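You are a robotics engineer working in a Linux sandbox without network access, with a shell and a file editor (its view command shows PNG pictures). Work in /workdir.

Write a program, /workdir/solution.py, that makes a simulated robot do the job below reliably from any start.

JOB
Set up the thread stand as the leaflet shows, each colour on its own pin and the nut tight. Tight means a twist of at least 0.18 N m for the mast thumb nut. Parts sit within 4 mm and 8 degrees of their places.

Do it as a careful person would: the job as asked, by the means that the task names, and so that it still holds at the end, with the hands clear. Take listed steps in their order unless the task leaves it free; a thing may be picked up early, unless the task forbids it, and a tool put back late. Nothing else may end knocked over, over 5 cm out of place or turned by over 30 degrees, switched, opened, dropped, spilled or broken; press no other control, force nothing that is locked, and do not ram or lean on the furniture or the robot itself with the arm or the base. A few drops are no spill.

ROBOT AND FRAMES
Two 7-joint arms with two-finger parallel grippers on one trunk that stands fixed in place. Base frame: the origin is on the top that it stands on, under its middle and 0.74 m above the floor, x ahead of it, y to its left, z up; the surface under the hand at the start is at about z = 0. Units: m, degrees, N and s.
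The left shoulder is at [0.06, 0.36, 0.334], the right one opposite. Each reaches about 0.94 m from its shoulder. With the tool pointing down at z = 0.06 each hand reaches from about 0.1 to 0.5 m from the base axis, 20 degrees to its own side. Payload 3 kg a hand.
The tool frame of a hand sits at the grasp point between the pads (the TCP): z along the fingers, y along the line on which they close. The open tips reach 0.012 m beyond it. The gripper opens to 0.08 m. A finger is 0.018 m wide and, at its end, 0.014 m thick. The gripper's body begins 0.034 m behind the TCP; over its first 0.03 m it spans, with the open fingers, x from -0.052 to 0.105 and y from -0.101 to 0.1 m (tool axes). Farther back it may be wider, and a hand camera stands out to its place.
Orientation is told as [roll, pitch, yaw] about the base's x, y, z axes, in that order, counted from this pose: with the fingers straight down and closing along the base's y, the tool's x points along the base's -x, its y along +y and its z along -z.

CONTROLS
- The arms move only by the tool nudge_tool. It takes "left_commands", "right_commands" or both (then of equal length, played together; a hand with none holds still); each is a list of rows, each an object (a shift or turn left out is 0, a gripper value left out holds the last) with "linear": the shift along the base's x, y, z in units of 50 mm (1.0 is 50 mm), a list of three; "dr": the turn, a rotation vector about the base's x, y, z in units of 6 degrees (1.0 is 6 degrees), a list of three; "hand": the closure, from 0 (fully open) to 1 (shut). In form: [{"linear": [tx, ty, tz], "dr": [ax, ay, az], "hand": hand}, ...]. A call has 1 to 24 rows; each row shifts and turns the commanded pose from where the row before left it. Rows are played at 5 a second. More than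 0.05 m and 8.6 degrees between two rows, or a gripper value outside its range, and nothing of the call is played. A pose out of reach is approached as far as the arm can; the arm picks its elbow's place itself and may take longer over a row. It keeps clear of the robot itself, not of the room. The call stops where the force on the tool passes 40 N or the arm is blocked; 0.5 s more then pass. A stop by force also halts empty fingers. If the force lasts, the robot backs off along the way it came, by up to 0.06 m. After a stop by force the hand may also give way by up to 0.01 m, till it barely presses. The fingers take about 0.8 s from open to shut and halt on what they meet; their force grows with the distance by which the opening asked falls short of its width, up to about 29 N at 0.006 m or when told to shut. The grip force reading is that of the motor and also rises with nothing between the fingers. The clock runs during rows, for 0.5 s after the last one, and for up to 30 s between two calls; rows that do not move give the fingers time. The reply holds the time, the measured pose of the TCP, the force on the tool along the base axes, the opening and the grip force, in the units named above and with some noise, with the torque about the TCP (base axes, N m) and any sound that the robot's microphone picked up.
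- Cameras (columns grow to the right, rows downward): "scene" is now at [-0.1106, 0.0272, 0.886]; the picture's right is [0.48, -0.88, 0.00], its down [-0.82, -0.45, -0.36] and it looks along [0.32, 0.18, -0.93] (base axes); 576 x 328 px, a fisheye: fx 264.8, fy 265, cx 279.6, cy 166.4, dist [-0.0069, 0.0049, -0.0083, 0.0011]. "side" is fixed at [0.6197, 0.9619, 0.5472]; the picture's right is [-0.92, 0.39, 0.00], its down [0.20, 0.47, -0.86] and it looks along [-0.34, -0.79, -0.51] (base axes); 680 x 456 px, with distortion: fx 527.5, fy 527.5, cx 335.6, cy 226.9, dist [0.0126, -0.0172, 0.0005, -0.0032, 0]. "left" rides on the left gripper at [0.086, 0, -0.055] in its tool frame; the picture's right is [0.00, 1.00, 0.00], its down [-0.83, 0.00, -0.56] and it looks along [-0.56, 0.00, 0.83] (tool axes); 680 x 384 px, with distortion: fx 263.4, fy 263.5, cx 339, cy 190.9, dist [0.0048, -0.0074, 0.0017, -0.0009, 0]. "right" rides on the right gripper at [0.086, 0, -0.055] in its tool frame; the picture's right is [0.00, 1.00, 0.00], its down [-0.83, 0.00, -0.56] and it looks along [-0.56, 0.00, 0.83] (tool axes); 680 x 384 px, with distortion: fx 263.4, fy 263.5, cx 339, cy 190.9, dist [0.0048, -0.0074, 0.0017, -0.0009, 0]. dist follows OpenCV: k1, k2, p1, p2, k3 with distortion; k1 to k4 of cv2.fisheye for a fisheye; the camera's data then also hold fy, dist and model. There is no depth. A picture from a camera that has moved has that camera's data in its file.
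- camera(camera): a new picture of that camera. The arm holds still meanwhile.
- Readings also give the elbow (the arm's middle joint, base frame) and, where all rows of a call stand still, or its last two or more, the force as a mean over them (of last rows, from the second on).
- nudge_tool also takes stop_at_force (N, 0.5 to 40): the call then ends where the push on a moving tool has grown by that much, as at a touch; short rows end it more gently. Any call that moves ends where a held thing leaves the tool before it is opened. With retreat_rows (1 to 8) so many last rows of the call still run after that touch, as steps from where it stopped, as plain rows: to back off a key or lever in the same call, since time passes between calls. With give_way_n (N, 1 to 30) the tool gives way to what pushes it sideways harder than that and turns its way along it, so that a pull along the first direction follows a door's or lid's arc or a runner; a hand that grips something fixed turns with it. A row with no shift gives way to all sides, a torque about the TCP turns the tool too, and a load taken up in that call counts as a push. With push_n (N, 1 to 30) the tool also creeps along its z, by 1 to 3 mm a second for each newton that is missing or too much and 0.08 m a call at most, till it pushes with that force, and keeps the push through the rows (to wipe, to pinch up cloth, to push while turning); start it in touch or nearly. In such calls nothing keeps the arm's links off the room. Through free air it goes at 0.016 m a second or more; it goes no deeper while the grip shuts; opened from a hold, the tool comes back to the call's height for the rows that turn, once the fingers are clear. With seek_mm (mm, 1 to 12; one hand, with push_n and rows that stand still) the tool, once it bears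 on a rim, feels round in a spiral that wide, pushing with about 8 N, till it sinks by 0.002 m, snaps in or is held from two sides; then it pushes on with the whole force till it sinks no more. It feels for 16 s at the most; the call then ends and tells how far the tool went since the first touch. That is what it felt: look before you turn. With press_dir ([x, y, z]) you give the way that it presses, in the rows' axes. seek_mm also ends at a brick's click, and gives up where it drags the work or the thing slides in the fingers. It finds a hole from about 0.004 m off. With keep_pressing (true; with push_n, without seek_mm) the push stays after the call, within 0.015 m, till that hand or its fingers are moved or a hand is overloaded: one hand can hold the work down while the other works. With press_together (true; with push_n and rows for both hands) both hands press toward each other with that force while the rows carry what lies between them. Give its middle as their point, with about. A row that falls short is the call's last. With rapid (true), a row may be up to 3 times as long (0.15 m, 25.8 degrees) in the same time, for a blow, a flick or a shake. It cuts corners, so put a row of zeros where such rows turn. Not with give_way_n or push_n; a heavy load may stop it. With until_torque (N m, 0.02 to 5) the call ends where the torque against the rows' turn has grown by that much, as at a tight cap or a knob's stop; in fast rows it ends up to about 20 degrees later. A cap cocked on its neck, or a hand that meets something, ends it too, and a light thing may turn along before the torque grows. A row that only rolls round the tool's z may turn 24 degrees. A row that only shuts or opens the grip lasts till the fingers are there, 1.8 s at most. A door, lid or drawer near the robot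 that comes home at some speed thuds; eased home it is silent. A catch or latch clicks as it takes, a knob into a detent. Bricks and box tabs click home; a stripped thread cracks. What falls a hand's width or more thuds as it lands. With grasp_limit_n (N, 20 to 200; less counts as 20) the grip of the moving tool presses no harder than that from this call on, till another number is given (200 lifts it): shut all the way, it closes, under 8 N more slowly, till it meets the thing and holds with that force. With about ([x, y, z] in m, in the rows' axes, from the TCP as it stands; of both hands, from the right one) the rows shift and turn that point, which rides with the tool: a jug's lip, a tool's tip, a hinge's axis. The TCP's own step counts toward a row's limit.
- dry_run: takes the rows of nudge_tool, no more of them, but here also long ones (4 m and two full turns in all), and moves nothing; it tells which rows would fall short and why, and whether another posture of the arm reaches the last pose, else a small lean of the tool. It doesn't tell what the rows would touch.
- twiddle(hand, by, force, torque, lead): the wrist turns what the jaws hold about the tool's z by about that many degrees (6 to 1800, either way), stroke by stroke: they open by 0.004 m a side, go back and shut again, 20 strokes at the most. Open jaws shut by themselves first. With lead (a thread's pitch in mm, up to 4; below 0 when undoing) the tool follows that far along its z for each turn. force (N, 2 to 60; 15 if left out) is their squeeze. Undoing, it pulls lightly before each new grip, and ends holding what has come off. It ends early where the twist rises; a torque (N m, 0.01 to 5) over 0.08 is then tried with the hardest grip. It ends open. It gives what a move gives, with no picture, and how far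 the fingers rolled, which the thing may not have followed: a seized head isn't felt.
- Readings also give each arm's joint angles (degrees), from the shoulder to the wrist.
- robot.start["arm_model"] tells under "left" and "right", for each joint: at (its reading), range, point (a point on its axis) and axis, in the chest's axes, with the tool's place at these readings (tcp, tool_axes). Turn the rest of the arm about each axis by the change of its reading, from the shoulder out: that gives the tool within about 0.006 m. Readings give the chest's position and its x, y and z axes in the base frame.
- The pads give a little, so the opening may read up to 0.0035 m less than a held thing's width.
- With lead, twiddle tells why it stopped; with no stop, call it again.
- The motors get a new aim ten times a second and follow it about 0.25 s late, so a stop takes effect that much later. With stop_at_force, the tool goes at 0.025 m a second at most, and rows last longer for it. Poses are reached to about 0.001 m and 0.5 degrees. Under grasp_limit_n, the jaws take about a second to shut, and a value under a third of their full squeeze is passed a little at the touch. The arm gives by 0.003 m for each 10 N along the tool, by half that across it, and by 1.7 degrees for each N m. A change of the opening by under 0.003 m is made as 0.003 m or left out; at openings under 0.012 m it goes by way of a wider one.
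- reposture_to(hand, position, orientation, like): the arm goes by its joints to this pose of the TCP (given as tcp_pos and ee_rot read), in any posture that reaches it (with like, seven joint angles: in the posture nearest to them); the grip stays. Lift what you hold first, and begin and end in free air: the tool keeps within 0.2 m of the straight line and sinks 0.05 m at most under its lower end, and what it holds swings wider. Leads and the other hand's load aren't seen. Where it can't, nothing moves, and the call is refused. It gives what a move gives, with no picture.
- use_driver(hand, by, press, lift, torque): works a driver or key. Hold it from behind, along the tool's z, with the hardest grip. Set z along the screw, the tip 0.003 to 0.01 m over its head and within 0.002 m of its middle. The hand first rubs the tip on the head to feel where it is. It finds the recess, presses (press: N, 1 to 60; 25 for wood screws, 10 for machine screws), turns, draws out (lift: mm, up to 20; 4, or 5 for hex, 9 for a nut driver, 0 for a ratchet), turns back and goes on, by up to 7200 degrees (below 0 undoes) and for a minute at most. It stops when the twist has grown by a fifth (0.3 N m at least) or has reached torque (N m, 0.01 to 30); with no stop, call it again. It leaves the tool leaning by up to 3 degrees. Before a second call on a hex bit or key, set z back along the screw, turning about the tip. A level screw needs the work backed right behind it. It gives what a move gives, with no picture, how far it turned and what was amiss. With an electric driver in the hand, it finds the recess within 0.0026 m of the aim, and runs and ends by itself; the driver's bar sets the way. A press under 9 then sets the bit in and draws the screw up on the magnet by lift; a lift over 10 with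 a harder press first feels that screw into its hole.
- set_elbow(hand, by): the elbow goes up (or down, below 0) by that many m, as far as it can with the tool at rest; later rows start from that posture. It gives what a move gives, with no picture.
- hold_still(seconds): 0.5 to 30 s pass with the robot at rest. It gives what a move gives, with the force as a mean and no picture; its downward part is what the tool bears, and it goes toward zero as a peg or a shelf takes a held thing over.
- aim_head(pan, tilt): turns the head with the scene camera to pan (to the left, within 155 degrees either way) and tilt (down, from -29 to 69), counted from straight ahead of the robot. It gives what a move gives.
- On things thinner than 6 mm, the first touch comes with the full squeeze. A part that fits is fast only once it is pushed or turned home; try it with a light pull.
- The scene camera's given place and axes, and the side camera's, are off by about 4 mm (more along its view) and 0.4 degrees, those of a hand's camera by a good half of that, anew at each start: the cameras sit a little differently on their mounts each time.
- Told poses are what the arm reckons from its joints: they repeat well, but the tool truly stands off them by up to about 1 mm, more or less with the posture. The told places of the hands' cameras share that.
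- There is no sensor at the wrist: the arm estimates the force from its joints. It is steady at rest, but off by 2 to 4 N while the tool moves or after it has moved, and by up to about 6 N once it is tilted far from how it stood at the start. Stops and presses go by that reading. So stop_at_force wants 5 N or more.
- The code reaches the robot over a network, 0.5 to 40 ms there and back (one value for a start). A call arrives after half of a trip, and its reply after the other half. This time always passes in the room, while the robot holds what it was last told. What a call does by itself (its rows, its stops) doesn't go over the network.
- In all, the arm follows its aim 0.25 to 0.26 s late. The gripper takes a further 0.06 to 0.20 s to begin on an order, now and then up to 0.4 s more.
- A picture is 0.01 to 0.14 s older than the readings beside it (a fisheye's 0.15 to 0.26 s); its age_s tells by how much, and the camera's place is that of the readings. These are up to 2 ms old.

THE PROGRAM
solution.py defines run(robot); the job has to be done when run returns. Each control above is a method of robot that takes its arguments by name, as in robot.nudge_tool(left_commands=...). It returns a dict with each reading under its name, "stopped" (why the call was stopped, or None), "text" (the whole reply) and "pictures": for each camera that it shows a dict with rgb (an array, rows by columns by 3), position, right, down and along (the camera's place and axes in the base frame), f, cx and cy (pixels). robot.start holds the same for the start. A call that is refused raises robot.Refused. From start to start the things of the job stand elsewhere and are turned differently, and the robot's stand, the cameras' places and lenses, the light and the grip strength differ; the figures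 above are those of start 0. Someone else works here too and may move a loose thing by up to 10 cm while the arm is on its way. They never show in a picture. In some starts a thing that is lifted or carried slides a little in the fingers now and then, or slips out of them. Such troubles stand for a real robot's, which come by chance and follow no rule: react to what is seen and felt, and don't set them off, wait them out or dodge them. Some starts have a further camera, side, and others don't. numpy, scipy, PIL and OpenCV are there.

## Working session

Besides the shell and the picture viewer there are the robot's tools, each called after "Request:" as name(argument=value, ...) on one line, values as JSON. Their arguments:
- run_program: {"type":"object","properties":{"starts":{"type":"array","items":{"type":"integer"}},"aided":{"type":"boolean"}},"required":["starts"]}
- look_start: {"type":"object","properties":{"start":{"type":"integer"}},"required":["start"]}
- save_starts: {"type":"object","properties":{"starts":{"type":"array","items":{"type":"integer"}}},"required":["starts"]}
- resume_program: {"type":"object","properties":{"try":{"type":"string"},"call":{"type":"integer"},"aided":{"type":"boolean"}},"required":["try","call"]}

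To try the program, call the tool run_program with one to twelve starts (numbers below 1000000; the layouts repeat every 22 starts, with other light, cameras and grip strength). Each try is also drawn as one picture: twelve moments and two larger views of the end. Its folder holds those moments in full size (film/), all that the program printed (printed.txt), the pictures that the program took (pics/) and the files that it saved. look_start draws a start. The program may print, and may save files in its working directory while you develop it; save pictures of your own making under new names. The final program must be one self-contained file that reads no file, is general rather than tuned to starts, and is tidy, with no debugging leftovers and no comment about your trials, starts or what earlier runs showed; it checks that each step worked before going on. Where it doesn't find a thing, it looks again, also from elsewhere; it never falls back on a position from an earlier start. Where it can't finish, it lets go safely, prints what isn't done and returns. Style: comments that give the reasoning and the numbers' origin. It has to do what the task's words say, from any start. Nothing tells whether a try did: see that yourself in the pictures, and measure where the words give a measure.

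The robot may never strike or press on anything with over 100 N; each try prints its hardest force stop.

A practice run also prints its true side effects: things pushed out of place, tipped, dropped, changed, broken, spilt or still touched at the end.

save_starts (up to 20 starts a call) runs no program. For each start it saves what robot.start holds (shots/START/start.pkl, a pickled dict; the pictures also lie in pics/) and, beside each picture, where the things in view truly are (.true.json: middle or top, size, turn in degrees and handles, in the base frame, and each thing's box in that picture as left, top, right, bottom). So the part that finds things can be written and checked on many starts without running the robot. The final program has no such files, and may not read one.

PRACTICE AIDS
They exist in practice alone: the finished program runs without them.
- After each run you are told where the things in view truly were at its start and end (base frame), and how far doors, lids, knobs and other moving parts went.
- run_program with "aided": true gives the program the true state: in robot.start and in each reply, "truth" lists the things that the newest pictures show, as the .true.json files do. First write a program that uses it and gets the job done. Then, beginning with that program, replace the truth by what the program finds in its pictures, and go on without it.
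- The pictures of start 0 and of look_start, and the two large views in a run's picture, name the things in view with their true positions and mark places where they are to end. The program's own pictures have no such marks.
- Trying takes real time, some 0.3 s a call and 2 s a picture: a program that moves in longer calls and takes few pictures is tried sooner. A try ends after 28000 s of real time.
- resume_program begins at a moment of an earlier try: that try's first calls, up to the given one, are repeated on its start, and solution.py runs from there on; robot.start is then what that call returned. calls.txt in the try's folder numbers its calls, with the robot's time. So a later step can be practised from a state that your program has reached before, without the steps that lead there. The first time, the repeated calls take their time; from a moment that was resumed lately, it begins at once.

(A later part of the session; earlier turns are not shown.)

```bash
cd /workdir/dev; cat src/4_search.py src/5_arm.py src/6_room.py
```

```text
# -------------------------------------------------------------------- search

TILE = 0.09  # the table is searched in squares; a part looks much the same within one
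TABLE = (0.02, 0.62, -0.72, 0.78)  # x and y ranges in which the arms can get at a part
RESTING = [0.02, 0.02, 0.005, 8 * DEG, 8 * DEG, 10 * DEG]  # on the table, a board or a board's edge
STANDING = [0.02, 0.02, 0.005, 0.1 * DEG, 0.1 * DEG, 10 * DEG]
LEVEL = [0.02, 0.02, MM, 0.3 * DEG, 0.3 * DEG, 10 * DEG]
FOUND, SURE = 0.42, 0.65  # a part's support is 0.5 to 0.95; clutter reaches 0.3, rarely 0.6


def resting_poses(shape, fallen):
    """The ways in which a part stands (or has fallen), with its colour over the origin."""
    def turned(degrees, step, axes=np.eye(3)):
        return [about_z(angle * DEG) @ axes for angle in np.arange(0, degrees, step)]

    if not fallen:
        ways = {BASE: turned(360, 4), ARM: turned(180, 3), MAST: turned(90, 30)}.get(shape, [np.eye(3)])
    elif shape in (BASE, ARM, PAD):
        ways = []
    elif shape is MAST:
        ways = turned(360, 3, about_y(np.pi / 2))
    else:  # on its side, tipped by its taper, or upside down
        taper = {HOLDER: 6.7, CONE: 5.4}.get(shape, 0)
        ways = turned(360, 10, about_y((90 + taper) * DEG)) + [about_y(np.pi)]
    level = {BASE: 0, ARM: 12 * MM}.get(shape, 5 * MM)  # the boards are 8 mm thick
    middle = shape.spots.mean(axis=0) if shape is BASE else UP * shape.height / 2
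    return [pose([*-(axes @ middle)[:2], level - (shape.bulk @ axes[2]).min()], axes) for axes in ways]


def candidates(shape, ways, view, area, furniture):
    """The best places of each tile by the coarse search in one view, as (score, pose)."""
    found, eye = [], view.pose[:3, 3]
    layers = view.search_layers()
    for x in np.arange(area[0] + TILE / 2, area[1] + TILE / 2, TILE):
        for y in np.arange(area[2] + TILE / 2, area[3] + TILE / 2, TILE):
            corners = np.r_[Shape.corners(TILE / 2, TILE / 2, 0, (x, y)), [[x, y, 0.01]]]
            pixels = view.pixels(carry(inverse(view.pose), corners))
            if not view.inside(pixels).any() or np.hypot(x - eye[0], y - eye[1]) > 1.4 * eye[2] or inside(corners, furniture).all():
                continue
            if shape.colour in ('red', 'blue'):  # rare colours: most tiles can be passed over
                low, high = np.clip([pixels.min(axis=0) - 30, pixels.max(axis=0) + 30], 0, 9999).astype(int)
                if layers[BINS + COLOURS.index(shape.colour), low[1]:high[1], low[0]:high[0]].max(initial=0) < 0.5:
                    continue
            best = []
            for way in ways:
                part = Part(shape, shifted(way, [x, y, 0]))
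                shifts, scores = slide(view, part, TILE / 2, 3 * MM)
                for _ in range(2):
                    peak = scores.argmax()
                    best.append((scores[peak], shifted(part.pose, shifts[peak])))
                    scores[np.linalg.norm(shifts - shifts[peak], axis=1) < 0.025] = 0
            found += sorted(best, key=lambda entry: -entry[0])[:4]
    return sorted(found, key=lambda entry: -entry[0])


def overlap(part, solids):
    """Whether a good share of the part would lie inside these solids."""
    core = 0.7 * part.shape.bulk + 0.3 * UP * part.shape.height / 2
    return part.shape is not BASE and inside(carry(part.pose, core), solids).mean() > 0.15


def lowest(part):
    return carry(part.pose, part.shape.bulk)[:, 2].min()


def levelled(frame):
    axis = frame[:3, 2] * np.sign(frame[2, 2])
    return pose(frame[:3, 3], turn(np.cross(axis, UP) / np.sinc(angle_between(axis, UP) / np.pi)) @ frame[:3, :3])


def best_fit(part, views, others, trials, reaches=(4, 3, 2, 2), slack=1.0, enough=2.0):
    """Fit from each (start pose, spread, bonus) and keep the best; returns its support."""
    best = None
    for start, spread, bonus in trials:
        part.pose = start
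        fit(part, views, others, spread, reaches)
        score, shown = support(part, views, others, slack)
        if best is None or score + bonus > best[0]:
            best = score + bonus, part.pose, score, shown
        if score > enough:
            break
    _, part.pose, part.score, shown = best
    return part.score, shown


def settle(part, views, others, reaches=(4, 3, 2, 2)):
    """Fit a part that rests somewhere. A flat part's two rims are easily mixed up into a false
    tilt, so it is also fitted as standing level, and that is preferred."""
    trials = [(part.pose, RESTING, 0)]
    if part.shape is BASE:
        trials = [(part.pose, LEVEL, 0)]
    elif abs(part.pose[2, 2]) > np.cos(25 * DEG):
        trials.append((levelled(part.pose), STANDING, 0.04))
    return best_fit(part, views, others, trials, reaches, slack=1.5 if part.shape is BASE else 1)


def search(shape, count, views, others, furniture, area=TABLE, fallen=False):
    """Up to count parts of a shape that are not among the others, best first."""
    ways, found, tried = resting_poses(shape, fallen), [], []
    taken = np.r_[furniture, solids_of(others)]
    for view in views if ways else []:
        budget = 2 * count + 4
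        own = [other for other in views if other.camera is view.camera]  # the arms differ by 2 mm
        for score, frame in candidates(shape, ways, view, area, furniture):
            part = Part(shape, frame)
            if budget == 0 or score < 0.08:
                break
            if (overlap(part, np.r_[taken, solids_of([known for known in found if known.score > SURE])])
                    or any(distance(frame, old) < 5 * MM and abs(frame - old).max() < 0.05 for old in tried)):
                continue
            budget -= 1
            tried.append(frame)
            fit(part, [view], others, LEVEL, reaches=(6, 4, 3) if shape is BASE else (3,))
            score, shown = settle(part, own, others, reaches=(6, 4, 3, 2))
            if (score > FOUND and shown > min(1.15, 0.5 * len(own)) and -6 * MM < lowest(part) < 0.03
                    and angle_between(part.pose[:3, 2], frame[:3, 2]) < 25 * DEG and not overlap(part, taken)):
                found.append(part)
        found = distinct(found)
        if sum(part.score > SURE for part in found) >= count:
            break
    return found[:count]


def distinct(parts):
    """The parts, best first, without those that stand where a better one does."""
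    kept = []
    for part in sorted(parts, key=lambda part: -part.score):
        if not any(np.linalg.norm(part.middle - known.middle) < 0.018 or overlap(part, known.solids()) for known in kept):
            kept.append(part)
    return kept
# ---------------------------------------------------------------------- arms

# Balls that wrap the links: (joint that carries it, x, y, z from the shoulder, radius), with all
# joints at 0 and so the arm straight up. They follow the arm's published outline.
LINK_BALLS = np.array([
    (0, 0, 0, -.17, .06), (0, 0, -.02, -.09, .06), (0, 0, -.07, 0, .06), (1, 0, .07, 0, .06),
    (1, 0, 0, 0, .06), (1, 0, .025, .08, .06), (1, 0, 0, .15, .06), (2, 0, 0, .21, .058),
    (2, .035, .015, .265, .06), (2, .0825, .055, .316, .058), (3, .0825, -.055, .316, .058),
    (3, .0825, 0, .316, .058), (3, .035, -.015, .37, .06), (3, 0, 0, .42, .058),
    (4, 0, 0, .47, .058), (4, 0, .045, .52, .052), (4, 0, .08, .58, .04), (4, 0, .085, .64, .042),
    (4, 0, .075, .70, .056), (5, 0, .01, .70, .055), (5, -.045, 0, .70, .052),
    (5, -.088, 0, .665, .05), (5, -.088, 0, .715, .05)])
# The same for the flange and, roughly, the hand: (x, y, z, radius) in the tool's frame.
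HAND_BALLS = np.array([
    (0, 0, -.135, .047), (0, .06, -.125, .034), (0, -.066, -.067, .04), (0, -.022, -.067, .04),
    (0, .022, -.067, .04), (0, .066, -.067, .04), (.086, 0, -.062, .022), (.055, 0, -.08, .015),
    (-.03, 0, -.065, .028), (0, -.045, -.01, .022), (0, .045, -.01, .022)])
RADII = np.r_[LINK_BALLS[:, 4], HAND_BALLS[:, 3]]
TRUNK, MOVING, WRIST = slice(0, 8), slice(2, None), slice(17, None)  # of these balls
LINKS = slice(7, len(LINK_BALLS) + 2)  # the hand itself is checked by the finer model below


def shell(low, high, spacing):
    """Points on a box: close together on the side of the fingers, wider apart on the others."""
    def grid(gap):
        lines = [np.linspace(a, b, int(np.ceil((b - a) / gap)) + 1) for a, b in zip(low, high)]
        return np.stack(np.meshgrid(*lines), axis=-1).reshape(-1, 3)

    fine, coarse = grid(spacing), grid(1.5 * spacing)
    walls = (coarse[:, :2] == low[:2]).any(axis=1) | (coarse[:, :2] == high[:2]).any(axis=1)
    return np.r_[fine[fine[:, 2] == high[2]], coarse[walls & (coarse[:, 2] < high[2])]]


# The palm, its hub, the rear block, the camera's strut and the camera, as felt against a pin, plus
# 2 mm. The points are too close for a pin to pass between.
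BODY = np.r_[shell((-.022, -.102, -.095), (.022, .102, -.034), .007),
             shell((-.032, -.035, -.11), (.032, .035, -.05), .009),
             shell((-.054, -.022, -.095), (-.034, .022, -.043), .009),
             shell((.034, -.012, -.095), (.074, .012, -.068), .009),
             shell((.074, -.02, -.09), (.106, .02, -.053), .009)]


def hand_points(gap):
    finger = np.array([(x, gap / 2 + share * (0.0171 - 0.26 * z), z) for x in (-.0095, 0, .0095)
                       for share in (0, 0.5, 1) for z in np.linspace(-0.034, 0.012, 7)])
    return np.r_[finger, finger * [1, -1, 1], BODY]


class Arm:
    """The kinematics of an arm. Postures are arrays (n, 7), with the same signs for both arms."""

    def __init__(self, model, chest):
        points, axes = carry(chest, np.array(model['point'])), unit(np.array(model['axis'])) @ chest[:3, :3].T
        self.set_axes(points, axes)
        links = self.links(-np.radians([model['at']]))[0]
        axes = np.einsum('jab,jb->ja', links[:, :3, :3], axes)
        self.signs = np.where(axes[:, 2] < -0.9, -1, 1)  # one arm counts its rolling joints the other way
        self.set_axes(carry(links, points[:, None])[:, 0], axes * self.signs[:, None])
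        self.limits = np.sort(np.radians(model['range']) * self.signs[:, None], axis=1).T
        tool = pose(model['tcp'], turn(turn_of(np.array(model['tool_axes']).T)))
        self.tool = links[-1] @ chest @ tool
        self.shoulder = np.r_[self.points[0, :2], self.points[1, 2]]
        self.carriers = np.r_[LINK_BALLS[:, 0], np.full(len(HAND_BALLS), 6)].astype(int)
        self.centres = np.r_[LINK_BALLS[:, 1:4] + self.shoulder, carry(self.tool, HAND_BALLS[:, :3])]

    def set_axes(self, points, axes):
        self.points, self.axes = points, axes
        self.screws = np.zeros((7, 4, 4))
        self.screws[:, :3, :3] = np.cross(np.eye(3), axes[:, None])
        self.screws[:, :3, 3] = np.cross(points, axes)

    def links(self, postures):
        angles = postures[..., None, None]
        links = np.eye(4) + np.sin(angles) * self.screws + (1 - np.cos(angles)) * (self.screws @ self.screws)
        for joint in range(1, 7):
            links[:, joint] = links[:, joint - 1] @ links[:, joint]
        return links

    def tools(self, postures):
        return self.links(postures)[:, -1] @ self.tool

    def balls(self, postures):
        return carry(self.links(postures)[:, self.carriers], self.centres[:, None])[:, :, 0]

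    def solve(self, postures, goals, rounds=2, damping=1e-5):
        """Move to the goals by the least joint motion, as the robot's own controller does.

        Returns the postures and whether each got there with 3 degrees to spare at every joint.
        """
        for left in range(rounds, -1, -1):
            links = self.links(postures)
            tools = links[:, -1] @ self.tool
            error = np.c_[goals[..., :3, 3] - tools[:, :3, 3],
                          turn_of(goals[..., :3, :3] @ tools[:, :3, :3].swapaxes(1, 2))]
            if left == 0:
                spare = np.minimum(postures - self.limits[0], self.limits[1] - postures).min(axis=1)
                return postures, (np.linalg.norm(error, axis=1) < 2 * MM) & (spare > 3 * DEG)
            axes = np.einsum('njab,jb->nja', links[..., :3, :3], self.axes)
            levers = tools[:, None, :3, 3] - carry(links, self.points[:, None])[:, :, 0]
            effect = np.concatenate([np.cross(axes, levers), axes], axis=2)
            step = (effect @ np.linalg.solve(effect.swapaxes(1, 2) @ effect + damping * np.eye(6), error[..., None]))[..., 0]
            step /= np.maximum(1, abs(step).max(axis=1, keepdims=True) / 0.5)
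            postures = np.clip(postures + step, *self.limits)

    def postures_for(self, goals):
        """Postures that reach the goals, with the elbow up or swung aside, and the goal of each."""
        wrists = goals[:, :3, 3] - 0.2 * goals[:, :3, 2] - self.shoulder
        bearing, far = np.arctan2(wrists[:, 1], wrists[:, 0]), np.hypot(wrists[:, 0], wrists[:, 1])
        seeds = []
        for swing in np.array([0, -35, 35, -70, 70]) * DEG:
            seed = np.tile(np.radians([0, 0, 0, 0, 0, 60, 0.0]), (len(goals), 1))
            seed[:, 0], seed[:, 1], seed[:, 2], seed[:, 3] = bearing - swing, 2 * far - 0.7, swing, 3.3 - 2.4 * far
            seed = np.clip(seed, *self.limits)
            swung = self.tools(seed)[:, :3, :3].swapaxes(1, 2) @ goals[:, :3, :3]
            roll = np.arctan2(swung[:, 1, 0] - swung[:, 0, 1], swung[:, 0, 0] + swung[:, 1, 1])
            middle = self.limits[:, 6].mean()
            seed[:, 6] = (roll - middle + np.pi) % (2 * np.pi) - np.pi + middle
            seeds.append(np.clip(seed, *self.limits))
        which = np.tile(np.arange(len(goals)), len(seeds))
        postures, reached = self.solve(np.concatenate(seeds), goals[which], rounds=16, damping=1e-3)
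        return postures[reached], which[reached]

    def strain(self, postures):
        """A cost: an elbow swung aside, a joint near its end, a stretched arm."""
        spare = np.minimum(postures - self.limits[0], self.limits[1] - postures)
        return (0.5 * postures[:, 2] ** 2 + 0.3 * postures[:, 4] ** 2 + ramp(spare, 20 * DEG, 0).sum(axis=1)
                + 2 * ramp(postures[:, 3], 75 * DEG, 35 * DEG))


# ----------------------------------------------------------------- workplace

FAR = 3.0
TABLE_TOP = box([-FAR, -FAR, -1], [FAR, FAR, 0])
# Until the mast has been found, all of this space counts as taken: up to the mast's top on the
# table, the leaflet and the wall behind it, the shelf overhead, and the racking on the right.
UNSEEN = np.array([box([0.2, -FAR, 0], [FAR, FAR, 0.23]), box([0, -FAR, 0], [FAR, FAR, 0.13]),
                   box([0.6, -FAR, 0], [FAR, FAR, 0.26]), box([0.7, -FAR, 0], [FAR, FAR, FAR]),
                   box([0.275, -FAR, 0.71], [FAR, FAR, FAR]), box([0.275, 0.44, 0.645], [FAR, FAR, FAR]),
                   box([-FAR, -FAR, 0], [0.37, -0.66, FAR])])
# The workplace's furniture, measured from the foot of the mast's rest, which is built into it.
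BOARD = (-0.275, 0.033, -0.078, 0.17)
BOARD_TOP = 8 * MM
FURNITURE = np.array([
    box([-0.121, -0.30, 0], [0.18, -0.099, 0.082]),  # the bin of cloths, with its round corner
    box([-0.141, -0.30, 0], [0, -0.119, 0.082]),
    frustum(0.021, 0, 0.021, 0.082, (-0.121, -0.119)),
    box([-0.282, -0.305, 0], [-0.138, -0.12, 0.035]),  # the tray of rags
    placed(box([-0.003, 0.08, -0.1], [0.3, 0.53, 0.325]), pose([0.06, 0, 0], about_y(30 * DEG))),  # the leaflet
    box([0.25, -FAR, 0], [FAR, FAR, FAR]),  # the wall
    box([-0.16, -FAR, 0.71], [FAR, FAR, FAR]),  # the shelf, and the brackets at its ends
    box([-0.16, 0.90, 0.645], [FAR, 0.95, FAR]), box([-0.16, -0.65, 0.645], [FAR, -0.60, FAR])])

# Anything loose may have been moved since it was last seen, so the hands cross above all of it.
LOOSE_TOP = BOARD_TOP + CONE.height
LOOSE = box([-FAR, -FAR, -1], [FAR, FAR, LOOSE_TOP])
SNUG, ROOMY = 2.5 * MM, 20 * MM  # the least room for the hand: going straight up or down, and across
OWN_BODY, OTHER_ARM = 32 * MM, 8 * MM  # the controller lets the balls come no nearer than about this


def room_left(points, solids, radii=0.0):
    """For each set of points (n, m, 3), its distance from the solids, up to 0.05 m."""
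    result = np.full(len(points), 0.05)
    for index, cloud in enumerate(points):
        middle = (cloud.min(axis=0) + cloud.max(axis=0)) / 2
        size = np.sqrt(((cloud - middle) ** 2).sum(axis=1).max()) + np.max(radii) + 0.05
        near = solids[plane_distances(middle[None], solids)[0].max(axis=1) < size]
        if len(near):
            planes = near.swapaxes(0, 1).reshape(-1, 4).astype(np.float32)
            gaps = (planes[:, :3] @ cloud.T.astype(np.float32) + planes[:, 3:]).reshape(SIDES + 2, len(near), -1)
            result[index] = min(0.05, (gaps.max(axis=0).min(axis=0) - radii).min())
    return result


def ball_gaps(balls, radii, others, other_radii):
    apart = np.linalg.norm(balls[:, :, None] - others[:, None], axis=-1)
    return (apart - radii[:, None] - other_radii).min(axis=(1, 2))


class World:
    """What stands where, and what room that leaves the arms."""

    def __init__(self, start):
        chest = pose(start['chest position'], np.array(start['chest axes']).T)
        self.arms = {hand: Arm(start['arm_model'][hand], chest) for hand in HANDS}
        self.parts, self.rest, self.last_seen = [], None, {}
        self.furniture, self.floors = UNSEEN, TABLE_TOP[None]
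        # The robot's still parts: the post of its head, which leans back, and the arms' feet.
        post = pose([-0.03, 0, 0.05], about_y(-9 * DEG))
        self.body = [frustum(0.05, 0, 0.05, 0.09, (-0.03, 0)), placed(frustum(0.025, 0, 0.025, 0.95), post),
                     box([-0.16, -0.07, 0.03], [-0.03, 0.07, 0.09]), box([-0.25, -0.08, 0.82], [-0.06, 0.08, 1])]
        for arm in self.arms.values():
            foot = pose([*arm.shoulder[:2], 0])
            self.body += [placed(frustum(0.078, 0, 0.06, 0.14), foot),
                          placed(box([-0.155, -0.095, 0], [-0.02, 0.095, 0.07]), foot)]
        self.body = np.array(self.body)

    def furnish(self, mast):
        foot = pose([*mast.pose[:2, 3], 0])
        self.rest = Part(RACK, shifted(foot, UP * BOARD_TOP))
        racking = box([-FAR, -FAR, 0], [foot[0, 3] - 0.12, min(-0.66, foot[1, 3] - 0.30), FAR])
        self.furniture = np.r_[placed(FURNITURE, foot), self.rest.solids(), [racking]]
        board = box([BOARD[0], BOARD[2], -1], [BOARD[1], BOARD[3], BOARD_TOP])
        self.floors = np.array([TABLE_TOP, placed(board, foot)])

    def forget(self, part):
        self.parts.remove(part)
        self.last_seen[part.shape] = part.middle

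    def obstacles(self, without=None):
        return np.r_[self.furniture, solids_of([part for part in self.parts if part is not without])]

    def arm_room(self, hand, postures, idle, solids):
        """The room to spare round the links; idle is the other arm's posture."""
        arm, other = self.arms[hand], self.arms[other_hand(hand)]
        balls = arm.balls(postures)
        return np.minimum.reduce([
            ball_gaps(balls[:, WRIST], RADII[WRIST], balls[:, TRUNK], RADII[TRUNK]) - OWN_BODY,
            ball_gaps(balls[:, MOVING], RADII[MOVING], other.balls(idle[None]), RADII) - OTHER_ARM,
            room_left(balls[:, LINKS.start:], self.body, RADII[LINKS.start:]) - OWN_BODY + 4 * MM,
            room_left(balls[:, LINKS], np.r_[solids, self.floors], RADII[LINKS]) - 5 * MM])


def other_hand(hand):
    return HANDS[hand == 'left']


# --------------------------------------------------------------------- paths

STEP = 0.03  # a row's length in free air, for 0.15 m/s
# The most that each joint turns in one move by the joints: over so little, the robot goes straight.
STRIDE = np.radians([30, 30, 30, 30, 45, 45, 90])


def leg(start, end, step=STEP):
    swing = np.linalg.norm(turn_of(end[:3, :3] @ start[:3, :3].T))
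    count = int(np.ceil(max(distance(start, end) / step, swing / (7.5 * DEG), 1)))
    return np.array([between(start, end, share) for share in np.arange(1, count + 1) / count])


def strides(start, end, share=1.0):
    count = int(np.ceil(abs((end - start) / STRIDE).max() / share + 1e-6))
    return np.linspace(start, end, count + 1)[1:]


def at_height(frame, z):
    return shifted(frame, UP * (z - frame[2, 3]))


# A pose that the tool might take. It comes down to it along slant, whose z is 1.
Option = namedtuple('Option', 'cost tool slant')


def station(option, cloud, level):
    """The pose on the way to an option at which the cloud is clear of the level and of all that might be loose."""
    rise = max(level, LOOSE_TOP) + ROOMY + 2 * MM - carry(option.tool, cloud)[:, 2].min()
    return shifted(option.tool, option.slant * max(0, rise))


class Planner:
    """Plans for one hand while the other arm stands still."""

    def __init__(self, world, hand, idle, without=None):
        self.world, self.hand, self.idle = world, hand, idle
        self.arm, self.solids = world.arms[hand], world.obstacles(without)

    def room(self, postures):
        return self.world.arm_room(self.hand, postures, self.idle, self.solids)

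    def stances(self, options, cloud, level):
        """The ways to hold one of the options, coming down to it from its station.

        Each is (cost, the option's index, the posture at the station); the cheapest come first.
        """
        if not options:
            return []
        tools = np.array([option.tool for option in options])
        tops = np.array([station(option, cloud, level) for option in options])
        postures, which = self.arm.postures_for(tools)
        cost, room = np.array([option.cost for option in options])[which] + self.arm.strain(postures), np.ones(len(which))
        for share in (0, 0.25, 0.5, 0.75, 1):
            keep = np.argsort(np.where(room > 0, cost, np.inf))[:min(40 if share else 200, (room > 0).sum())]
            if len(keep) == 0:
                return []
            which, cost = which[keep], cost[keep]
            postures, reached = self.arm.solve(postures[keep], (tools + share * (tops - tools))[which], rounds=3)
            room = np.where(reached, np.minimum(room[keep], self.room(postures)), -1)
        cost += 2 * ramp(room, 0.02, 0)
        return [(cost[k], which[k], postures[k]) for k in np.argsort(cost) if room[k] > 0]

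    def follow(self, posture, poses, least=0.0):
        """The posture after the tool has gone through the poses, or None if the arm can't follow."""
        for goal in poses:
            after, reached = self.arm.solve(posture[None], goal, rounds=3)
            if not reached[0] or abs(after - posture).max() > 25 * DEG or self.room(after)[0] < least:
                return None
            posture = after[0]
        return posture

    def way_out(self, posture, tool, cloud):
        """The posture and pose straight above these where the hand has room to cross, or the most it can get."""
        least = min(0.0, self.room(posture[None])[0] - 2 * MM)
        snug = min(SNUG, room_left(carry(tool[None], cloud), self.solids)[0] - MM)
        best = self.crossing_room(posture[None], cloud)[0], posture, tool
        while best[0] < 0 and tool[2, 3] < 0.45:
            tool = shifted(tool, UP * 0.015)
            posture = self.follow(posture, [tool], least)
            if posture is None or room_left(carry(tool[None], cloud), self.solids)[0] < snug:
                break
            room = self.crossing_room(posture[None], cloud)[0]
            if room > best[0] + MM:
                best = room, posture, tool
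        return best[1:]

    def crossing_room(self, postures, cloud):
        """The room to spare, with the hand ROOMY from everything and its fingers below the level."""
        tools = self.arm.tools(postures)
        hand = room_left(carry(tools, cloud[::3]), np.r_[self.solids, LOOSE[None]]) - ROOMY
        return np.where(tools[:, 2, 2] < -0.2, np.minimum(self.room(postures), hand), -1)

    def route(self, start, goal, cloud):
        """Postures a stride apart that lead to the goal, or None. The straight way is tried first,
        and then ways over postures that are scattered about it, ever more widely."""
        ends = np.array([start, goal])
        lacking = np.minimum(self.crossing_room(ends, cloud) - 2 * MM, 0)

        def free(postures):  # an end that lacks room may be left, as long as the room grows
            excuse = (lacking * ramp(cdist(postures / STRIDE, ends / STRIDE), 1.5, 0)).min(axis=1)
            return self.crossing_room(postures, cloud) >= excuse

        chance = np.random.default_rng()
        for spread in (0, 0.5, 1.0, 1.5):
            nodes = start + chance.random((250 if spread else 0, 1)) * (goal - start)
            nodes = np.clip(nodes + spread * STRIDE * chance.normal(size=nodes.shape), *self.arm.limits + [[0.1], [-0.1]])
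            nodes = np.r_[ends, nodes[free(nodes)]] if spread else ends
            lengths, checked = cdist(nodes / STRIDE, nodes / STRIDE) ** 1.5 + 1, set()
            for _ in range(60):
                before = dijkstra(lengths, indices=1, return_predecessors=True)[1]
                if before[0] < 0:
                    break
                hops = [(0, before[0])]
                while hops[-1][1] != 1:
                    hops.append((hops[-1][1], before[hops[-1][1]]))
                for a, b in set(hops) - checked:
                    checked.add((a, b))
                    if not free(strides(nodes[a], nodes[b], 0.1)).all():
                        lengths[a, b] = lengths[b, a] = 0
                if all(lengths[hop] for hop in hops):
                    return np.concatenate([strides(nodes[a], nodes[b]) for a, b in hops])
        return None
```

```bash
cd /workdir/dev; cat src/7_grips.py src/8_rig.py
```

```text
# ----------------------------------------------------------- grips and seats

# Where the fingers take a part: (height of the TCP on its axis, width there, cost), in mm.
# Deep grips come first, since they leave room for a part to slide.
GRIPS = {PAD: [(14, 58, 0)], HOLDER: [(37, 36, 0), (46, 34, 1.5), (52, 33, 3)],
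         CONE: [(92, 49, 0), (117, 29, 1), (70, 54, 1.5)], MAST: [(191, 10, 0), (150, 14, 1)],
         ARM: [(8, 20, 0), (12, 20, 1)], SPACER: [(14.5, 24, 0)], NUT: [(15.5, 25.4, 0)]}
LYING_GRIPS = {HOLDER: [(28, 38, 0)], SPACER: [(9, 24, 0)], NUT: [(10.5, 25.4, 0)]}
SPINS = {MAST: 4, ARM: 2}  # a square part is taken across its flats; a round one from any side
LEANS = (0, 10, -10, 20, -20, 32, -32, 45, -45, 60, -60, 75, -75, 90, -90, 110, -110, 135, -135)
TIPS = {shape: (0, 10, -10, 20, -20) for shape in (HOLDER, SPACER, NUT)}  # these topple only beyond 38 degrees


class Seat:
    """Where a part belongs, in the frame of what carries it (mm).

    entry is the height over the seat at which the part meets its pin or hole,
    lead how far it has to go on to be surely threaded, and drop how far it may
    slide by itself if the hand can't follow. play is the miss that still enters.
    """

    def __init__(self, name, shape, carrier, place, entry, lead, drop, play, degrees=0):
        self.name, self.shape, self.carrier, self.part = name, shape, carrier, None
        self.local = pose(np.array(place) * MM, about_z(degrees * DEG))
        self.entry, self.lead, self.drop, self.play = np.array([entry, lead, drop, play]) * MM


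def leaflet():
    """The seats in the leaflet's steps. Seen from the FRONT label, the cones are black and white
    in front and green and khaki behind; the lower arm serves black and khaki."""
    pins = {'black': (-1, 1), 'white': (-1, -1), 'green': (1, 1), 'khaki': (1, -1)}
    pins = {colour: np.array(side) * PIN_PITCH for colour, side in pins.items()}
    on_pad = PLATE_TOP + 10
    return [
        [Seat(f'pad for {colour}', PAD, BASE, [*pin, PLATE_TOP], PIN_TOP - PLATE_TOP, 7, 48, 2.5)
         for colour, pin in pins.items()],
        [Seat(f'holder for {colour}', HOLDER, BASE, [*pin, on_pad], PIN_TOP - on_pad, 7, 12, 1.8)
         for colour, pin in pins.items()],
        [Seat('mast', MAST, BASE, [0, 0, PLATE_TOP], 46 - PLATE_TOP, 8, 0, 2.5, degrees=45)],
        [Seat(colour, CONE, BASE, [*pin, on_pad], PIN_TOP - on_pad, 40, 0, 5) for colour, pin in pins.items()],
        [Seat('lower guide arm', ARM, MAST, [0, 0, 176], 44, 24, 12, 2.5, degrees=90)],
        [Seat('spacer', SPACER, MAST, [0, 0, 182], 38, 24, 6, 2.5)],
        [Seat('upper guide arm', ARM, MAST, [0, 0, 200], 20, 18, 0, 2.5)],
        [Seat('nut', NUT, MAST, [0, 0, 206], 14, 5, 0, 1.1)]]


def spins(count):
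    return [pose(axes=about_z(2 * np.pi * index / count)) for index in range(count)]


def grips(part):
    """For each grip: its cost, the tool's pose in the part's frame, the part's width there,
    and the tool poses that take the part so."""
    upright = tilt(part.pose) < 40 * DEG
    table = GRIPS[part.shape] if upright else LYING_GRIPS.get(part.shape, GRIPS[part.shape])
    holds = [(cost + abs(abs(lean) - (0 if upright else 45)) / 15,
              pose(UP * height * MM, about_y(lean * DEG) @ TOOL_DOWN), width * MM)
             for height, width, cost in table for lean in LEANS if abs(lean) <= 60 or not upright]
    return [(cost, hold, width, [part.pose @ spin @ hold for spin in spins(SPINS.get(part.shape, 36))])
            for cost, hold, width in sorted(holds, key=lambda grip: grip[0])]


def any_grips(part):
    """The same for a small part that is only to be moved: by its sides or by its ends, however it
    lies. The fingertips have to reach below its middle."""
    holds, along = [], np.arctan2(part.pose[1, 2], part.pose[0, 2])
    for lean in LEANS[:9]:
        for yaw in (quarter + askew for quarter in range(0, 360, 90) for askew in (0, 12, -12)):
            for back in np.array([0, 5, 9]) * MM:
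                axes = about_z(along + yaw * DEG) @ about_y(lean * DEG) @ TOOL_DOWN
                tool = pose(part.middle - back * axes[:, 2], axes)
                hold = inverse(part.pose) @ tool
                width = np.ptp(part.shape.bulk @ hold[:3, 1])
                if width < 0.062:
                    holds.append((abs(lean) / 15 + back / (5 * MM) + bool(yaw % 90), hold, width, [tool]))
    return sorted(holds, key=lambda grip: grip[0])


def centred(shape, hold):
    """The hold after the jaws have shut: they draw the part to their middle. A round part is
    counted as turned so that they close along its y."""
    if shape not in SPINS:
        hold = pose(axes=about_z(np.arctan2(hold[0, 1], hold[1, 1]))) @ hold
    if abs(hold[2, 1]) > 0.5:  # held by its ends
        return shifted(hold, UP * (shape.height / 2 - hold[2, 3]))
    return shifted(hold, -hold[:3, 1] * (hold[:2, 1] @ hold[:2, 3]))


def standing_poses(spot):
    return [pose(spot) @ spin for spin in spins(12)]


def lying_poses(part, spot):
    """The part at the spot as it lies now, facing any way."""
    lying = shifted(part.pose, -np.r_[part.middle[:2], lowest(part)])
    return [frame @ lying for frame in standing_poses(spot)]


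def opening(width):
    return min(0.08, width + 0.011)


def usable(tool):
    """The fingers point downward, and close about level."""
    return tool[2, 2] < -np.cos(65 * DEG) and abs(tool[2, 1]) < np.sin(22 * DEG)


def hand_options(world, tools, gap, solids, rise_by=0.0, floor=0.0, aslant=False):
    """Those tool poses that leave the hand room, down to them from straight above or, if that is
    allowed, along the fingers. A pose is raised as far as the table asks, and by up to rise_by
    for other things."""
    cloud, options = hand_points(gap), []
    for tool in filter(usable, tools):
        points = carry(tool, cloud)
        lift = max(0, 2 * MM - min(room_left(points[None], world.floors)[0], points[:, 2].min() - floor))
        if lift > 6 * MM + rise_by:
            continue
        cost, rise = np.inf, 0
        for extra in np.arange(lift, max(lift, rise_by) + MM / 2, 2 * MM):
            if extra / (30 * MM) > cost:
                break
            room = room_left((points + UP * extra)[None], solids)[0]
            if room > SNUG:
                cost, rise = min((cost, rise), (3 * ramp(room, 7 * MM, SNUG) + extra / (30 * MM), extra))
        slants = [(0, UP), (1, tool[:3, 2] / tool[2, 2])][:1 + (aslant and tool[2, 2] > -np.cos(8 * DEG))]
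        for more, slant in slants if cost < np.inf else ():
            room = room_left(points + UP * rise + np.array([0.015, 0.04, 0.08])[:, None, None] * slant, solids).min()
            if room > SNUG:
                options.append(Option(cost + more + 2 * ramp(room, 12 * MM, SNUG) + lift / (3 * MM),
                                      shifted(tool, UP * rise), slant))
    return options


def pick_options(world, part, tools, width):
    floor = lowest(part) - (7 * MM if part.shape is ARM else 0)  # the guide arms lie on slats
    return hand_options(world, tools, opening(width), world.obstacles(), floor=max(floor, 0), aslant=part.shape is not MAST)


def place_options(world, part, goals, hold, width, drop, tips=(0,)):
    """Tool poses that put the part, held so, at one of the goal poses; or tipped by one of some
    angles, from which it falls square by itself."""
    options, solids = [], world.obstacles(part)
    for tip in tips:
        tipped = pose(axes=turn(hold[:3, 1] * tip * DEG))
        tipped = shifted(tipped, -UP * carry(tipped, part.shape.bulk)[:, 2].min() * (tip != 0))
        found = hand_options(world, [goal @ tipped @ hold for goal in goals], opening(width), solids, rise_by=drop)
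        options += [option._replace(cost=option.cost + abs(tip) / 8) for option in found]
    return options


# --------------------------------------------------------------------- moves

TOUCH = 7  # N; the force reading is off by up to 4 N in motion
LENS, GAZE = np.array([0.086, 0, -0.055]), unit(np.array([-0.56, 0, 0.83]))  # of a hand camera


class Mishap(Exception):
    """A step didn't go as planned; it may be tried again."""


def viewpoint(target, away, yaw=0, pitch=0):
    """The tool pose whose camera looks at the target; at a pitch of 34 degrees it looks straight down."""
    axes = about_z(yaw * DEG) @ about_y(pitch * DEG) @ TOOL_DOWN
    return pose(np.array(target) - axes @ (LENS + away * GAZE), axes)


def rows_along(poses):
    shifts = np.diff(poses[:, :3, 3], axis=0) / 0.05
    turns = turn_of(poses[1:, :3, :3] @ poses[:-1, :3, :3].swapaxes(1, 2)) / (6 * DEG)
    return [{'linear': shift, 'dr': swing} for shift, swing in zip(shifts.tolist(), turns.tolist())]


class Rig:
    """The robot. One hand works at a time, while the other is parked."""

    def __init__(self, robot):
        self.robot, self.readings = robot, robot.start
        self.world = World(robot.start)
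        self.cameras = {hand: Camera() for hand in HANDS}
        self.hand, self.parked = None, {}
        self.load, self.hold = None, None  # the part in the hand, and the tool's pose in its frame

    @property
    def tool(self):
        axes = Rotation.from_euler('xyz', self.readings[f'{self.hand}_ee_rot'], degrees=True).as_matrix()
        return pose(self.readings[f'{self.hand}_tcp_pos'], axes @ TOOL_DOWN)

    @property
    def gap(self):
        return self.readings[f'{self.hand}_finger_gap']

    @property
    def cloud(self):
        """The points of the hand and its load, in the tool's frame."""
        points = hand_points(self.gap)
        return np.r_[points, carry(inverse(self.hold), self.load.shape.bulk)] if self.load else points

    def posture(self, hand):
        return np.radians(self.readings[f'{hand}_joint angles']) * self.world.arms[hand].signs

    def planner(self):
        return Planner(self.world, self.hand, self.posture(other_hand(self.hand)), self.load)

    def call(self, control, **arguments):
        """Use a control of the robot; returns why it was stopped, or None."""
        try:
            self.readings = getattr(self.robot, control)(**arguments)
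        except self.robot.Refused as refusal:
            raise Mishap(f'{control} was refused: {refusal}') from refusal
        if self.load:
            self.load.pose = self.tool @ inverse(self.hold)
        return self.readings['stopped']

    def nudge(self, rows, **options):
        return self.act('nudge_tool', **{f'{self.hand}_commands': rows}, **options)

    def act(self, control, **arguments):
        """The same, and see that the load is still there."""
        stopped = self.call(control, **arguments)
        if self.load and stopped:
            self.call('hold_still', seconds=1.2)  # jaws that have lost their load need this long to shut
        if self.load and self.gap < 4 * MM:
            part, self.load = self.load, None
            self.world.forget(part)
            raise Mishap(f'the {part.shape.name} has slipped out of the fingers')
        return stopped

    def move(self, poses, **options):
        """Go through the poses and let the arm settle. The rows are counted from the measured
        pose, which takes out what friction has left of the last move."""
        for first in range(0, len(poses), 20):
            path = np.r_[[self.tool], leg(self.tool, poses[first], 0.045), poses[first + 1:first + 20]]
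            stopped = self.nudge(rows_along(path)[:22] + [{}] * 2, **options)
            if stopped:
                return stopped
            if distance(self.tool, path[-1]) > 8 * MM:
                raise Mishap(f'the {self.hand} arm fell short')
        return None

    def go_straight(self, goal):
        stopped = distance(self.tool, goal) > 3 * MM and self.move(leg(self.tool, goal))
        if stopped:
            raise Mishap(f'the {self.hand} arm was stopped: {stopped}')

    def feel_to(self, goal, step=0.03, force=TOUCH):
        """Go straight and slowly, up to a touch; shorter steps touch more gently. True if it got there."""
        return not self.move(leg(self.tool, goal, step), stop_at_force=force)

    def set_gap(self, gap):
        if abs(gap - self.gap) > 2 * MM:
            self.nudge([{'hand': float(np.clip(1 - gap / 0.08, 0, 1))}, {}, {}])

    def release(self, gap):
        self.load = None
        self.set_gap(gap)

    def cross(self, postures):
        arm = self.world.arms[self.hand]
        for posture, tool in zip(postures, arm.tools(postures)):
            angles = Rotation.from_matrix(tool[:3, :3] @ TOOL_DOWN).as_euler('xyz', degrees=True)
            stopped = self.act('reposture_to', hand=self.hand, position=tool[:3, 3].tolist(),
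                               orientation=angles.tolist(), like=np.degrees(posture * arm.signs).tolist())
            if stopped:
                raise Mishap(f'the {self.hand} arm was stopped: {stopped}')

    def within_reach(self, goal):
        rows = rows_along(np.r_[[self.tool], leg(self.tool, goal)])
        return 'fall short' not in self.robot.dry_run(**{f'{self.hand}_commands': rows})['text']

    def approach(self, options, level=0.0, extra_cost=None):
        """Go to the station of the best of these options, and return its pose."""
        planner, cloud = self.planner(), self.cloud
        extra_cost = extra_cost or (lambda posture: 0.1 * abs(posture - self.posture(self.hand)).sum())
        stances = sorted(planner.stances(options, cloud, level), key=lambda way: way[0] + extra_cost(way[2]))
        for _, index, posture in stances[:6]:
            goal, top = options[index].tool, station(options[index], cloud, level)
            here, high = planner.way_out(self.posture(self.hand), self.tool, cloud)
            route = planner.route(here, planner.way_out(posture, top, cloud)[0], cloud)
            if route is not None:
                self.go_straight(high)
                self.cross(route)
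                self.go_straight(top)
                if distance(top, goal) < MM or self.within_reach(goal):
                    return goal
        raise Mishap(f'the {self.hand} arm finds no way there')

    def go_to_any(self, tools):
        """Go to the first of these poses in free air that can be reached."""
        solids = np.r_[self.world.obstacles(self.load), LOOSE[None]]
        free = np.flatnonzero(room_left(carry(np.array(tools), self.cloud), solids) > ROOMY)
        self.approach([Option(0.4 * rank, tools[index], UP) for rank, index in enumerate(free)])

    def park(self):
        side = 1 if self.hand == 'left' else -1
        self.go_to_any([pose([x, side * y, z], TOOL_DOWN) for z in (0.3, 0.34) for x in (0.38, 0.44) for y in (0.5, 0.45)])
        self.parked[self.hand] = self.posture(self.hand)

    def use(self, hand):
        if hand != self.hand:
            self.hand = other_hand(hand)
            self.park()
            self.hand = hand

    def look(self):
        picture = self.robot.camera(camera=self.hand)['pictures'][self.hand]
        return View(picture, self.cameras[self.hand], self.tool, self.gap)
```

```bash
cd /workdir/dev; cat src/9a_watch.py
```

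```text
# ------------------------------------------------------------- keeping watch

# In the order in which they are searched for: what is tall hides what is low.
COUNTS = {BASE: 1, MAST: 1, CONE: 4, HOLDER: 4, ARM: 2, PAD: 4, NUT: 1, SPACER: 1}
GONE = 0.3  # a part that the picture supports less than this is not where it was
STRIPS = {'right': (-0.42, -0.22, -0.02), 'left': (0.08, 0.3, 0.52)}  # y of the overview's pictures
# The threads, on a cone's shoulder: brightness against the table, and blue against green.
THREADS = {'black': (0.19, 1.05), 'green': (0.29, 0.61), 'khaki': (0.66, 0.71), 'white': (0.9, 1.0)}
SHOULDER = Shape.circle(18.5, 101.6, count=24)[0]
# How far a part may be from where it is thought to be: in the jaws (tool's axes), the mast in its
# socket, and a part on its pin.
IN_HAND = [1.5 * MM, MM, 1.5 * MM, 0.5 * DEG, 2 * DEG, DEG]
IN_SOCKET = [1.5 * MM, 1.5 * MM, 0.7 * MM, 0.7 * DEG, 0.7 * DEG, 2 * DEG]
ON_PIN = [1.5 * MM, 1.5 * MM, 4 * MM, DEG, DEG, 4 * DEG]


def around(point, reach):
    return point[0] - reach, point[0] + reach, point[1] - reach, point[1] + reach


def thread_misfit(cone, colour):
    level, blue = np.median(cone.tints, axis=0) if cone.tints else THREADS[colour]
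    return (np.log(level / THREADS[colour][0]) / 0.3) ** 2 + ((blue - THREADS[colour][1]) / 0.08) ** 2


class Watch(Rig):
    """Finds the parts, and keeps track of them."""

    def __init__(self, robot):
        super().__init__(robot)
        self.steps = leaflet()
        self.seats = [seat for step in self.steps for seat in step]
        self.overviews = 0

    def known(self, shape):
        return [part for part in self.world.parts if part.shape is shape]

    def loose(self, shape):
        return [part for part in self.known(shape) if all(seat.part is not part for seat in self.seats)]

    def carrier(self, seat):
        return self.known(seat.carrier)[0]

    def place_of(self, seat):
        return self.carrier(seat).pose @ seat.local

    def in_view(self, part):
        """What may hide a part; a load is among each picture's own screens."""
        fixed = [self.world.rest] if self.world.rest else []
        return [other for other in self.world.parts + fixed if other is not part and other is not self.load]

    def carry_along(self, carrier, before):
        change = carrier.pose @ inverse(before)
        for seat in self.seats:
            if seat.part and seat.part is not carrier and carrier.shape in (BASE, seat.carrier):
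                seat.part.pose = change @ seat.part.pose

    def views_from(self, stations):
        """A picture from each list of alternative tool poses, as far as the arm gets there."""
        views = []
        for tools in stations:
            try:
                self.go_to_any(tools)
                views.append(self.look())
            except Mishap as mishap:
                print(f'A picture is left out: {mishap}')
        return views

    def overview(self, hand, pitch):
        """Pictures of this hand's half of the table, from other places each time."""
        dx, dy = 0.05 * np.sin(2.4 * self.overviews), 0.06 * np.sin(1.3 * self.overviews)
        x = 0.5 - 0.18 * pitch / 20 + dx
        self.use(hand)
        self.set_gap(0.08)
        strips = sorted(STRIPS[hand], key=lambda y: abs(y - self.tool[1, 3]))
        return self.views_from([[viewpoint((x + ahead, share * y + dy, 0), 0.41 - pitch * MM + higher, pitch=pitch)
                                 for share in (1, 0.85) for ahead in (0, 0.05) for higher in (0, 0.03)]
                                for y in strips])

    def overviews_by_both(self):
        """Steeply down, which shows the flat parts best; and aslant, for the tall ones."""
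        first = self.hand or 'right'
        views = [self.overview(hand, pitch) for hand in (first, other_hand(first)) for pitch in (20, 0)]
        self.overviews += 1
        return views[0] + views[2], views[1] + views[3]

    def views_round(self, point, away):
        """Two pictures of a spot, with the hand turned far apart."""
        return self.views_from([[viewpoint(point, away + more, side * yaw) for more in (0, 0.05, 0.1)
                                 for yaw in (60, 80, 40, 20)] for side in (1, -1)])

    def find(self, shape, views, area=TABLE):
        """Add those parts of a shape that are missing, as far as the pictures show them."""
        count, others = COUNTS[shape] - len(self.known(shape)), self.in_view(None)
        if shape in (CONE, ARM):  # these are laid out on the left: those pictures first, to save time
            views = sorted(views, key=lambda view: view.camera is not self.cameras['left'])
        furniture = self.world.furniture if self.world.rest else NO_SOLIDS
        found = search(shape, count, views, others, furniture, area) if count else []
        # From afar, a nut on its side can pass for a standing one. The mast is first sought in its rest.
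        if count and self.world.rest and (shape is NUT or sum(part.score > SURE for part in found) < count):
            found = distinct(found + search(shape, count, views, others, furniture, area, fallen=True))[:count]
        for part in found:  # seen from afar, a part may seem to be sunk into the table
            sunk = min(0, room_left(carry(part.pose[None], part.shape.bulk), self.world.floors)[0])
            part.pose = shifted(part.pose, -UP * sunk)
        self.world.parts += found
        for view in views if shape is CONE else []:
            self.note_threads(view)

    def note_threads(self, view):
        for cone in self.loose(CONE):
            spots = carry(cone.pose, SHOULDER)
            spots = spots[view.sees(spots, solids_of(self.world.parts))]
            if len(spots) > 8:
                rgb = np.median(view.colours(spots), axis=0) + 1
                cone.tints.append((rgb.mean() / view.light, rgb[2] / rgb[1]))

    def calibrate(self, views):
        """Fit a camera's offset on its mount, together with the base that its pictures show."""
        base = self.known(BASE)[0]
        if views:
            fit(base, views, self.in_view(base), LEVEL, (8, 6, 4, 3, 2, 2),
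                prior=at_height(levelled(base.pose), 0), camera=views[0].camera)

    def survey(self):
        """Find the base and calibrate on it; find the mast, which tells where the furniture is;
        calibrate from nearer by; and find the rest."""
        for self.hand in HANDS:  # a hand may start close to the wall or low over the mast
            self.feel_to(pose([min(self.tool[0, 3], 0.5), self.tool[1, 3], 0.29], self.tool[:3, :3]))
        down, aslant = [], []
        while not self.known(MAST):
            if self.overviews == 3:
                raise Unfinished('the base or the mast was not found')
            down, aslant = self.overviews_by_both()
            self.find(BASE, down + aslant)
            if self.known(BASE):
                for camera in self.cameras.values():
                    self.calibrate([view for view in down + aslant if view.camera is camera])
                self.find(MAST, aslant + down)
        self.world.furnish(self.known(MAST)[0])
        for hand in (self.hand, other_hand(self.hand)):
            self.use(hand)
            near = self.views_round(self.known(BASE)[0].middle, 0.25)
            for view in near:
                self.watch(view)
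            self.calibrate(near + [view for view in down + aslant if view.camera is self.cameras[hand]])
        for _ in range(2):
            for shape in COUNTS:
                self.find(shape, down + aslant)
            if len(self.world.parts) == sum(COUNTS.values()) or self.overviews > 1:
                break
            down, aslant = self.overviews_by_both()

    def hunt(self, shape):
        """Look for a missing part: first where one was last seen, then all over the table."""
        before = len(self.known(shape))
        spot = self.world.last_seen.pop(shape, None)
        if spot is not None:
            spot = np.r_[np.clip(spot[0], 0.2, 0.5), spot[1], 0]
            self.use('left' if spot[1] > 0 else 'right')
            self.set_gap(0.08)
            above = [viewpoint(spot + [ahead, 0, 0], away, pitch=34) for away in (0.33, 0.38) for ahead in (0, 0.05)]
            self.find(shape, self.views_from([above]) + self.views_round(spot, 0.3), around(spot, 0.2))
        for _ in range(2):
            if len(self.known(shape)) == before:
                down, aslant = self.overviews_by_both()
                self.find(shape, down + aslant)
        if len(self.known(shape)) == before:
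            raise Unfinished(f'a {shape.name} was not found')

    def watch(self, view):
        """Follow those loose things in the picture that someone has moved."""
        for part in [part for shape in COUNTS for part in self.loose(shape) if part is not self.load]:
            if distance(part.pose, view.pose) > 0.42:
                continue
            others = self.in_view(part)
            score, shown = best_fit(Part(part.shape, part.pose), [view], others, [(part.pose, LEVEL, 0)], (5, 3, 2), 1.3)
            if shown > 0.5 and score < GONE + 0.1:
                for again in search(part.shape, 1, [view], others, self.world.furniture, around(part.middle, 0.13)):
                    if again.score > max(0.5, score + 0.25):
                        print(f'A {part.shape.name} has been moved by {distance(again.pose, part.pose) / MM:.0f} mm.')
                        before, part.pose = part.pose, again.pose
                        self.carry_along(part, before)
        self.note_threads(view)

    def track(self, seat, views):
        """Fit the base, and the mast if that carries the seat, to close pictures."""
        for shape, spread in ((BASE, LEVEL), (MAST, IN_SOCKET))[:1 + (seat.carrier is MAST)]:
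            part = self.known(shape)[0]
            before = part.pose
            score, _ = best_fit(part, views, self.in_view(part), [(before, spread, 0)], (8, 5, 3, 2, 2), 1.5)
            if score < GONE:
                part.pose = before
                if shape is seat.carrier:
                    raise Mishap(f'the {shape.name} is not where it was')
            self.carry_along(part, before)

    def look_at_load(self):
        """A picture, from which the load's place in the jaws is measured: it may have slid."""
        view, tool = self.look(), self.tool
        # The foam pads squash; the fingers' own pads give 1.4 mm on them.
        part = Part(PAD.squeezed(self.gap + 1.4 * MM) if self.load.shape is PAD else self.load.shape, None)
        slides = [pose(np.array([x, 0, z]) * MM, about_y(angle * DEG))
                  for angle in (0, 8, -8, 16, -16) for x, z in ((0, 0), (0, 4), (4, 0), (-4, 0), (0, -4), (0, 8))]
        trials = [(tool @ slide @ inverse(self.hold), (tool[:3, :3], IN_HAND), 0.05 * (index == 0))
                  for index, slide in enumerate(slides)]
        self.load.score, _ = best_fit(part, [view], [], trials, (8, 5, 3, 2, 2), slack=1.5, enough=SURE)
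        if part.score < GONE:
            raise Mishap(f'the {part.shape.name} is not seen in the jaws')
        self.load.pose, self.hold = part.pose, inverse(part.pose) @ tool
        view.screens = np.r_[view.screens, part.solids()]
        return view

    def sits(self, seat, views):
        """Fit the seat's part, at any height on its pin. True if it is home."""
        place = self.place_of(seat)
        trials = [(shifted(place, UP * height), ON_PIN, 0.1 * (height == 0))
                  for height in np.arange(0, seat.entry, 5 * MM)]
        score, _ = best_fit(seat.part, views, self.in_view(seat.part), trials, (6, 4, 3, 2), 1.5, enough=SURE)
        return score > GONE and distance(seat.part.pose, place) < 4 * MM
```

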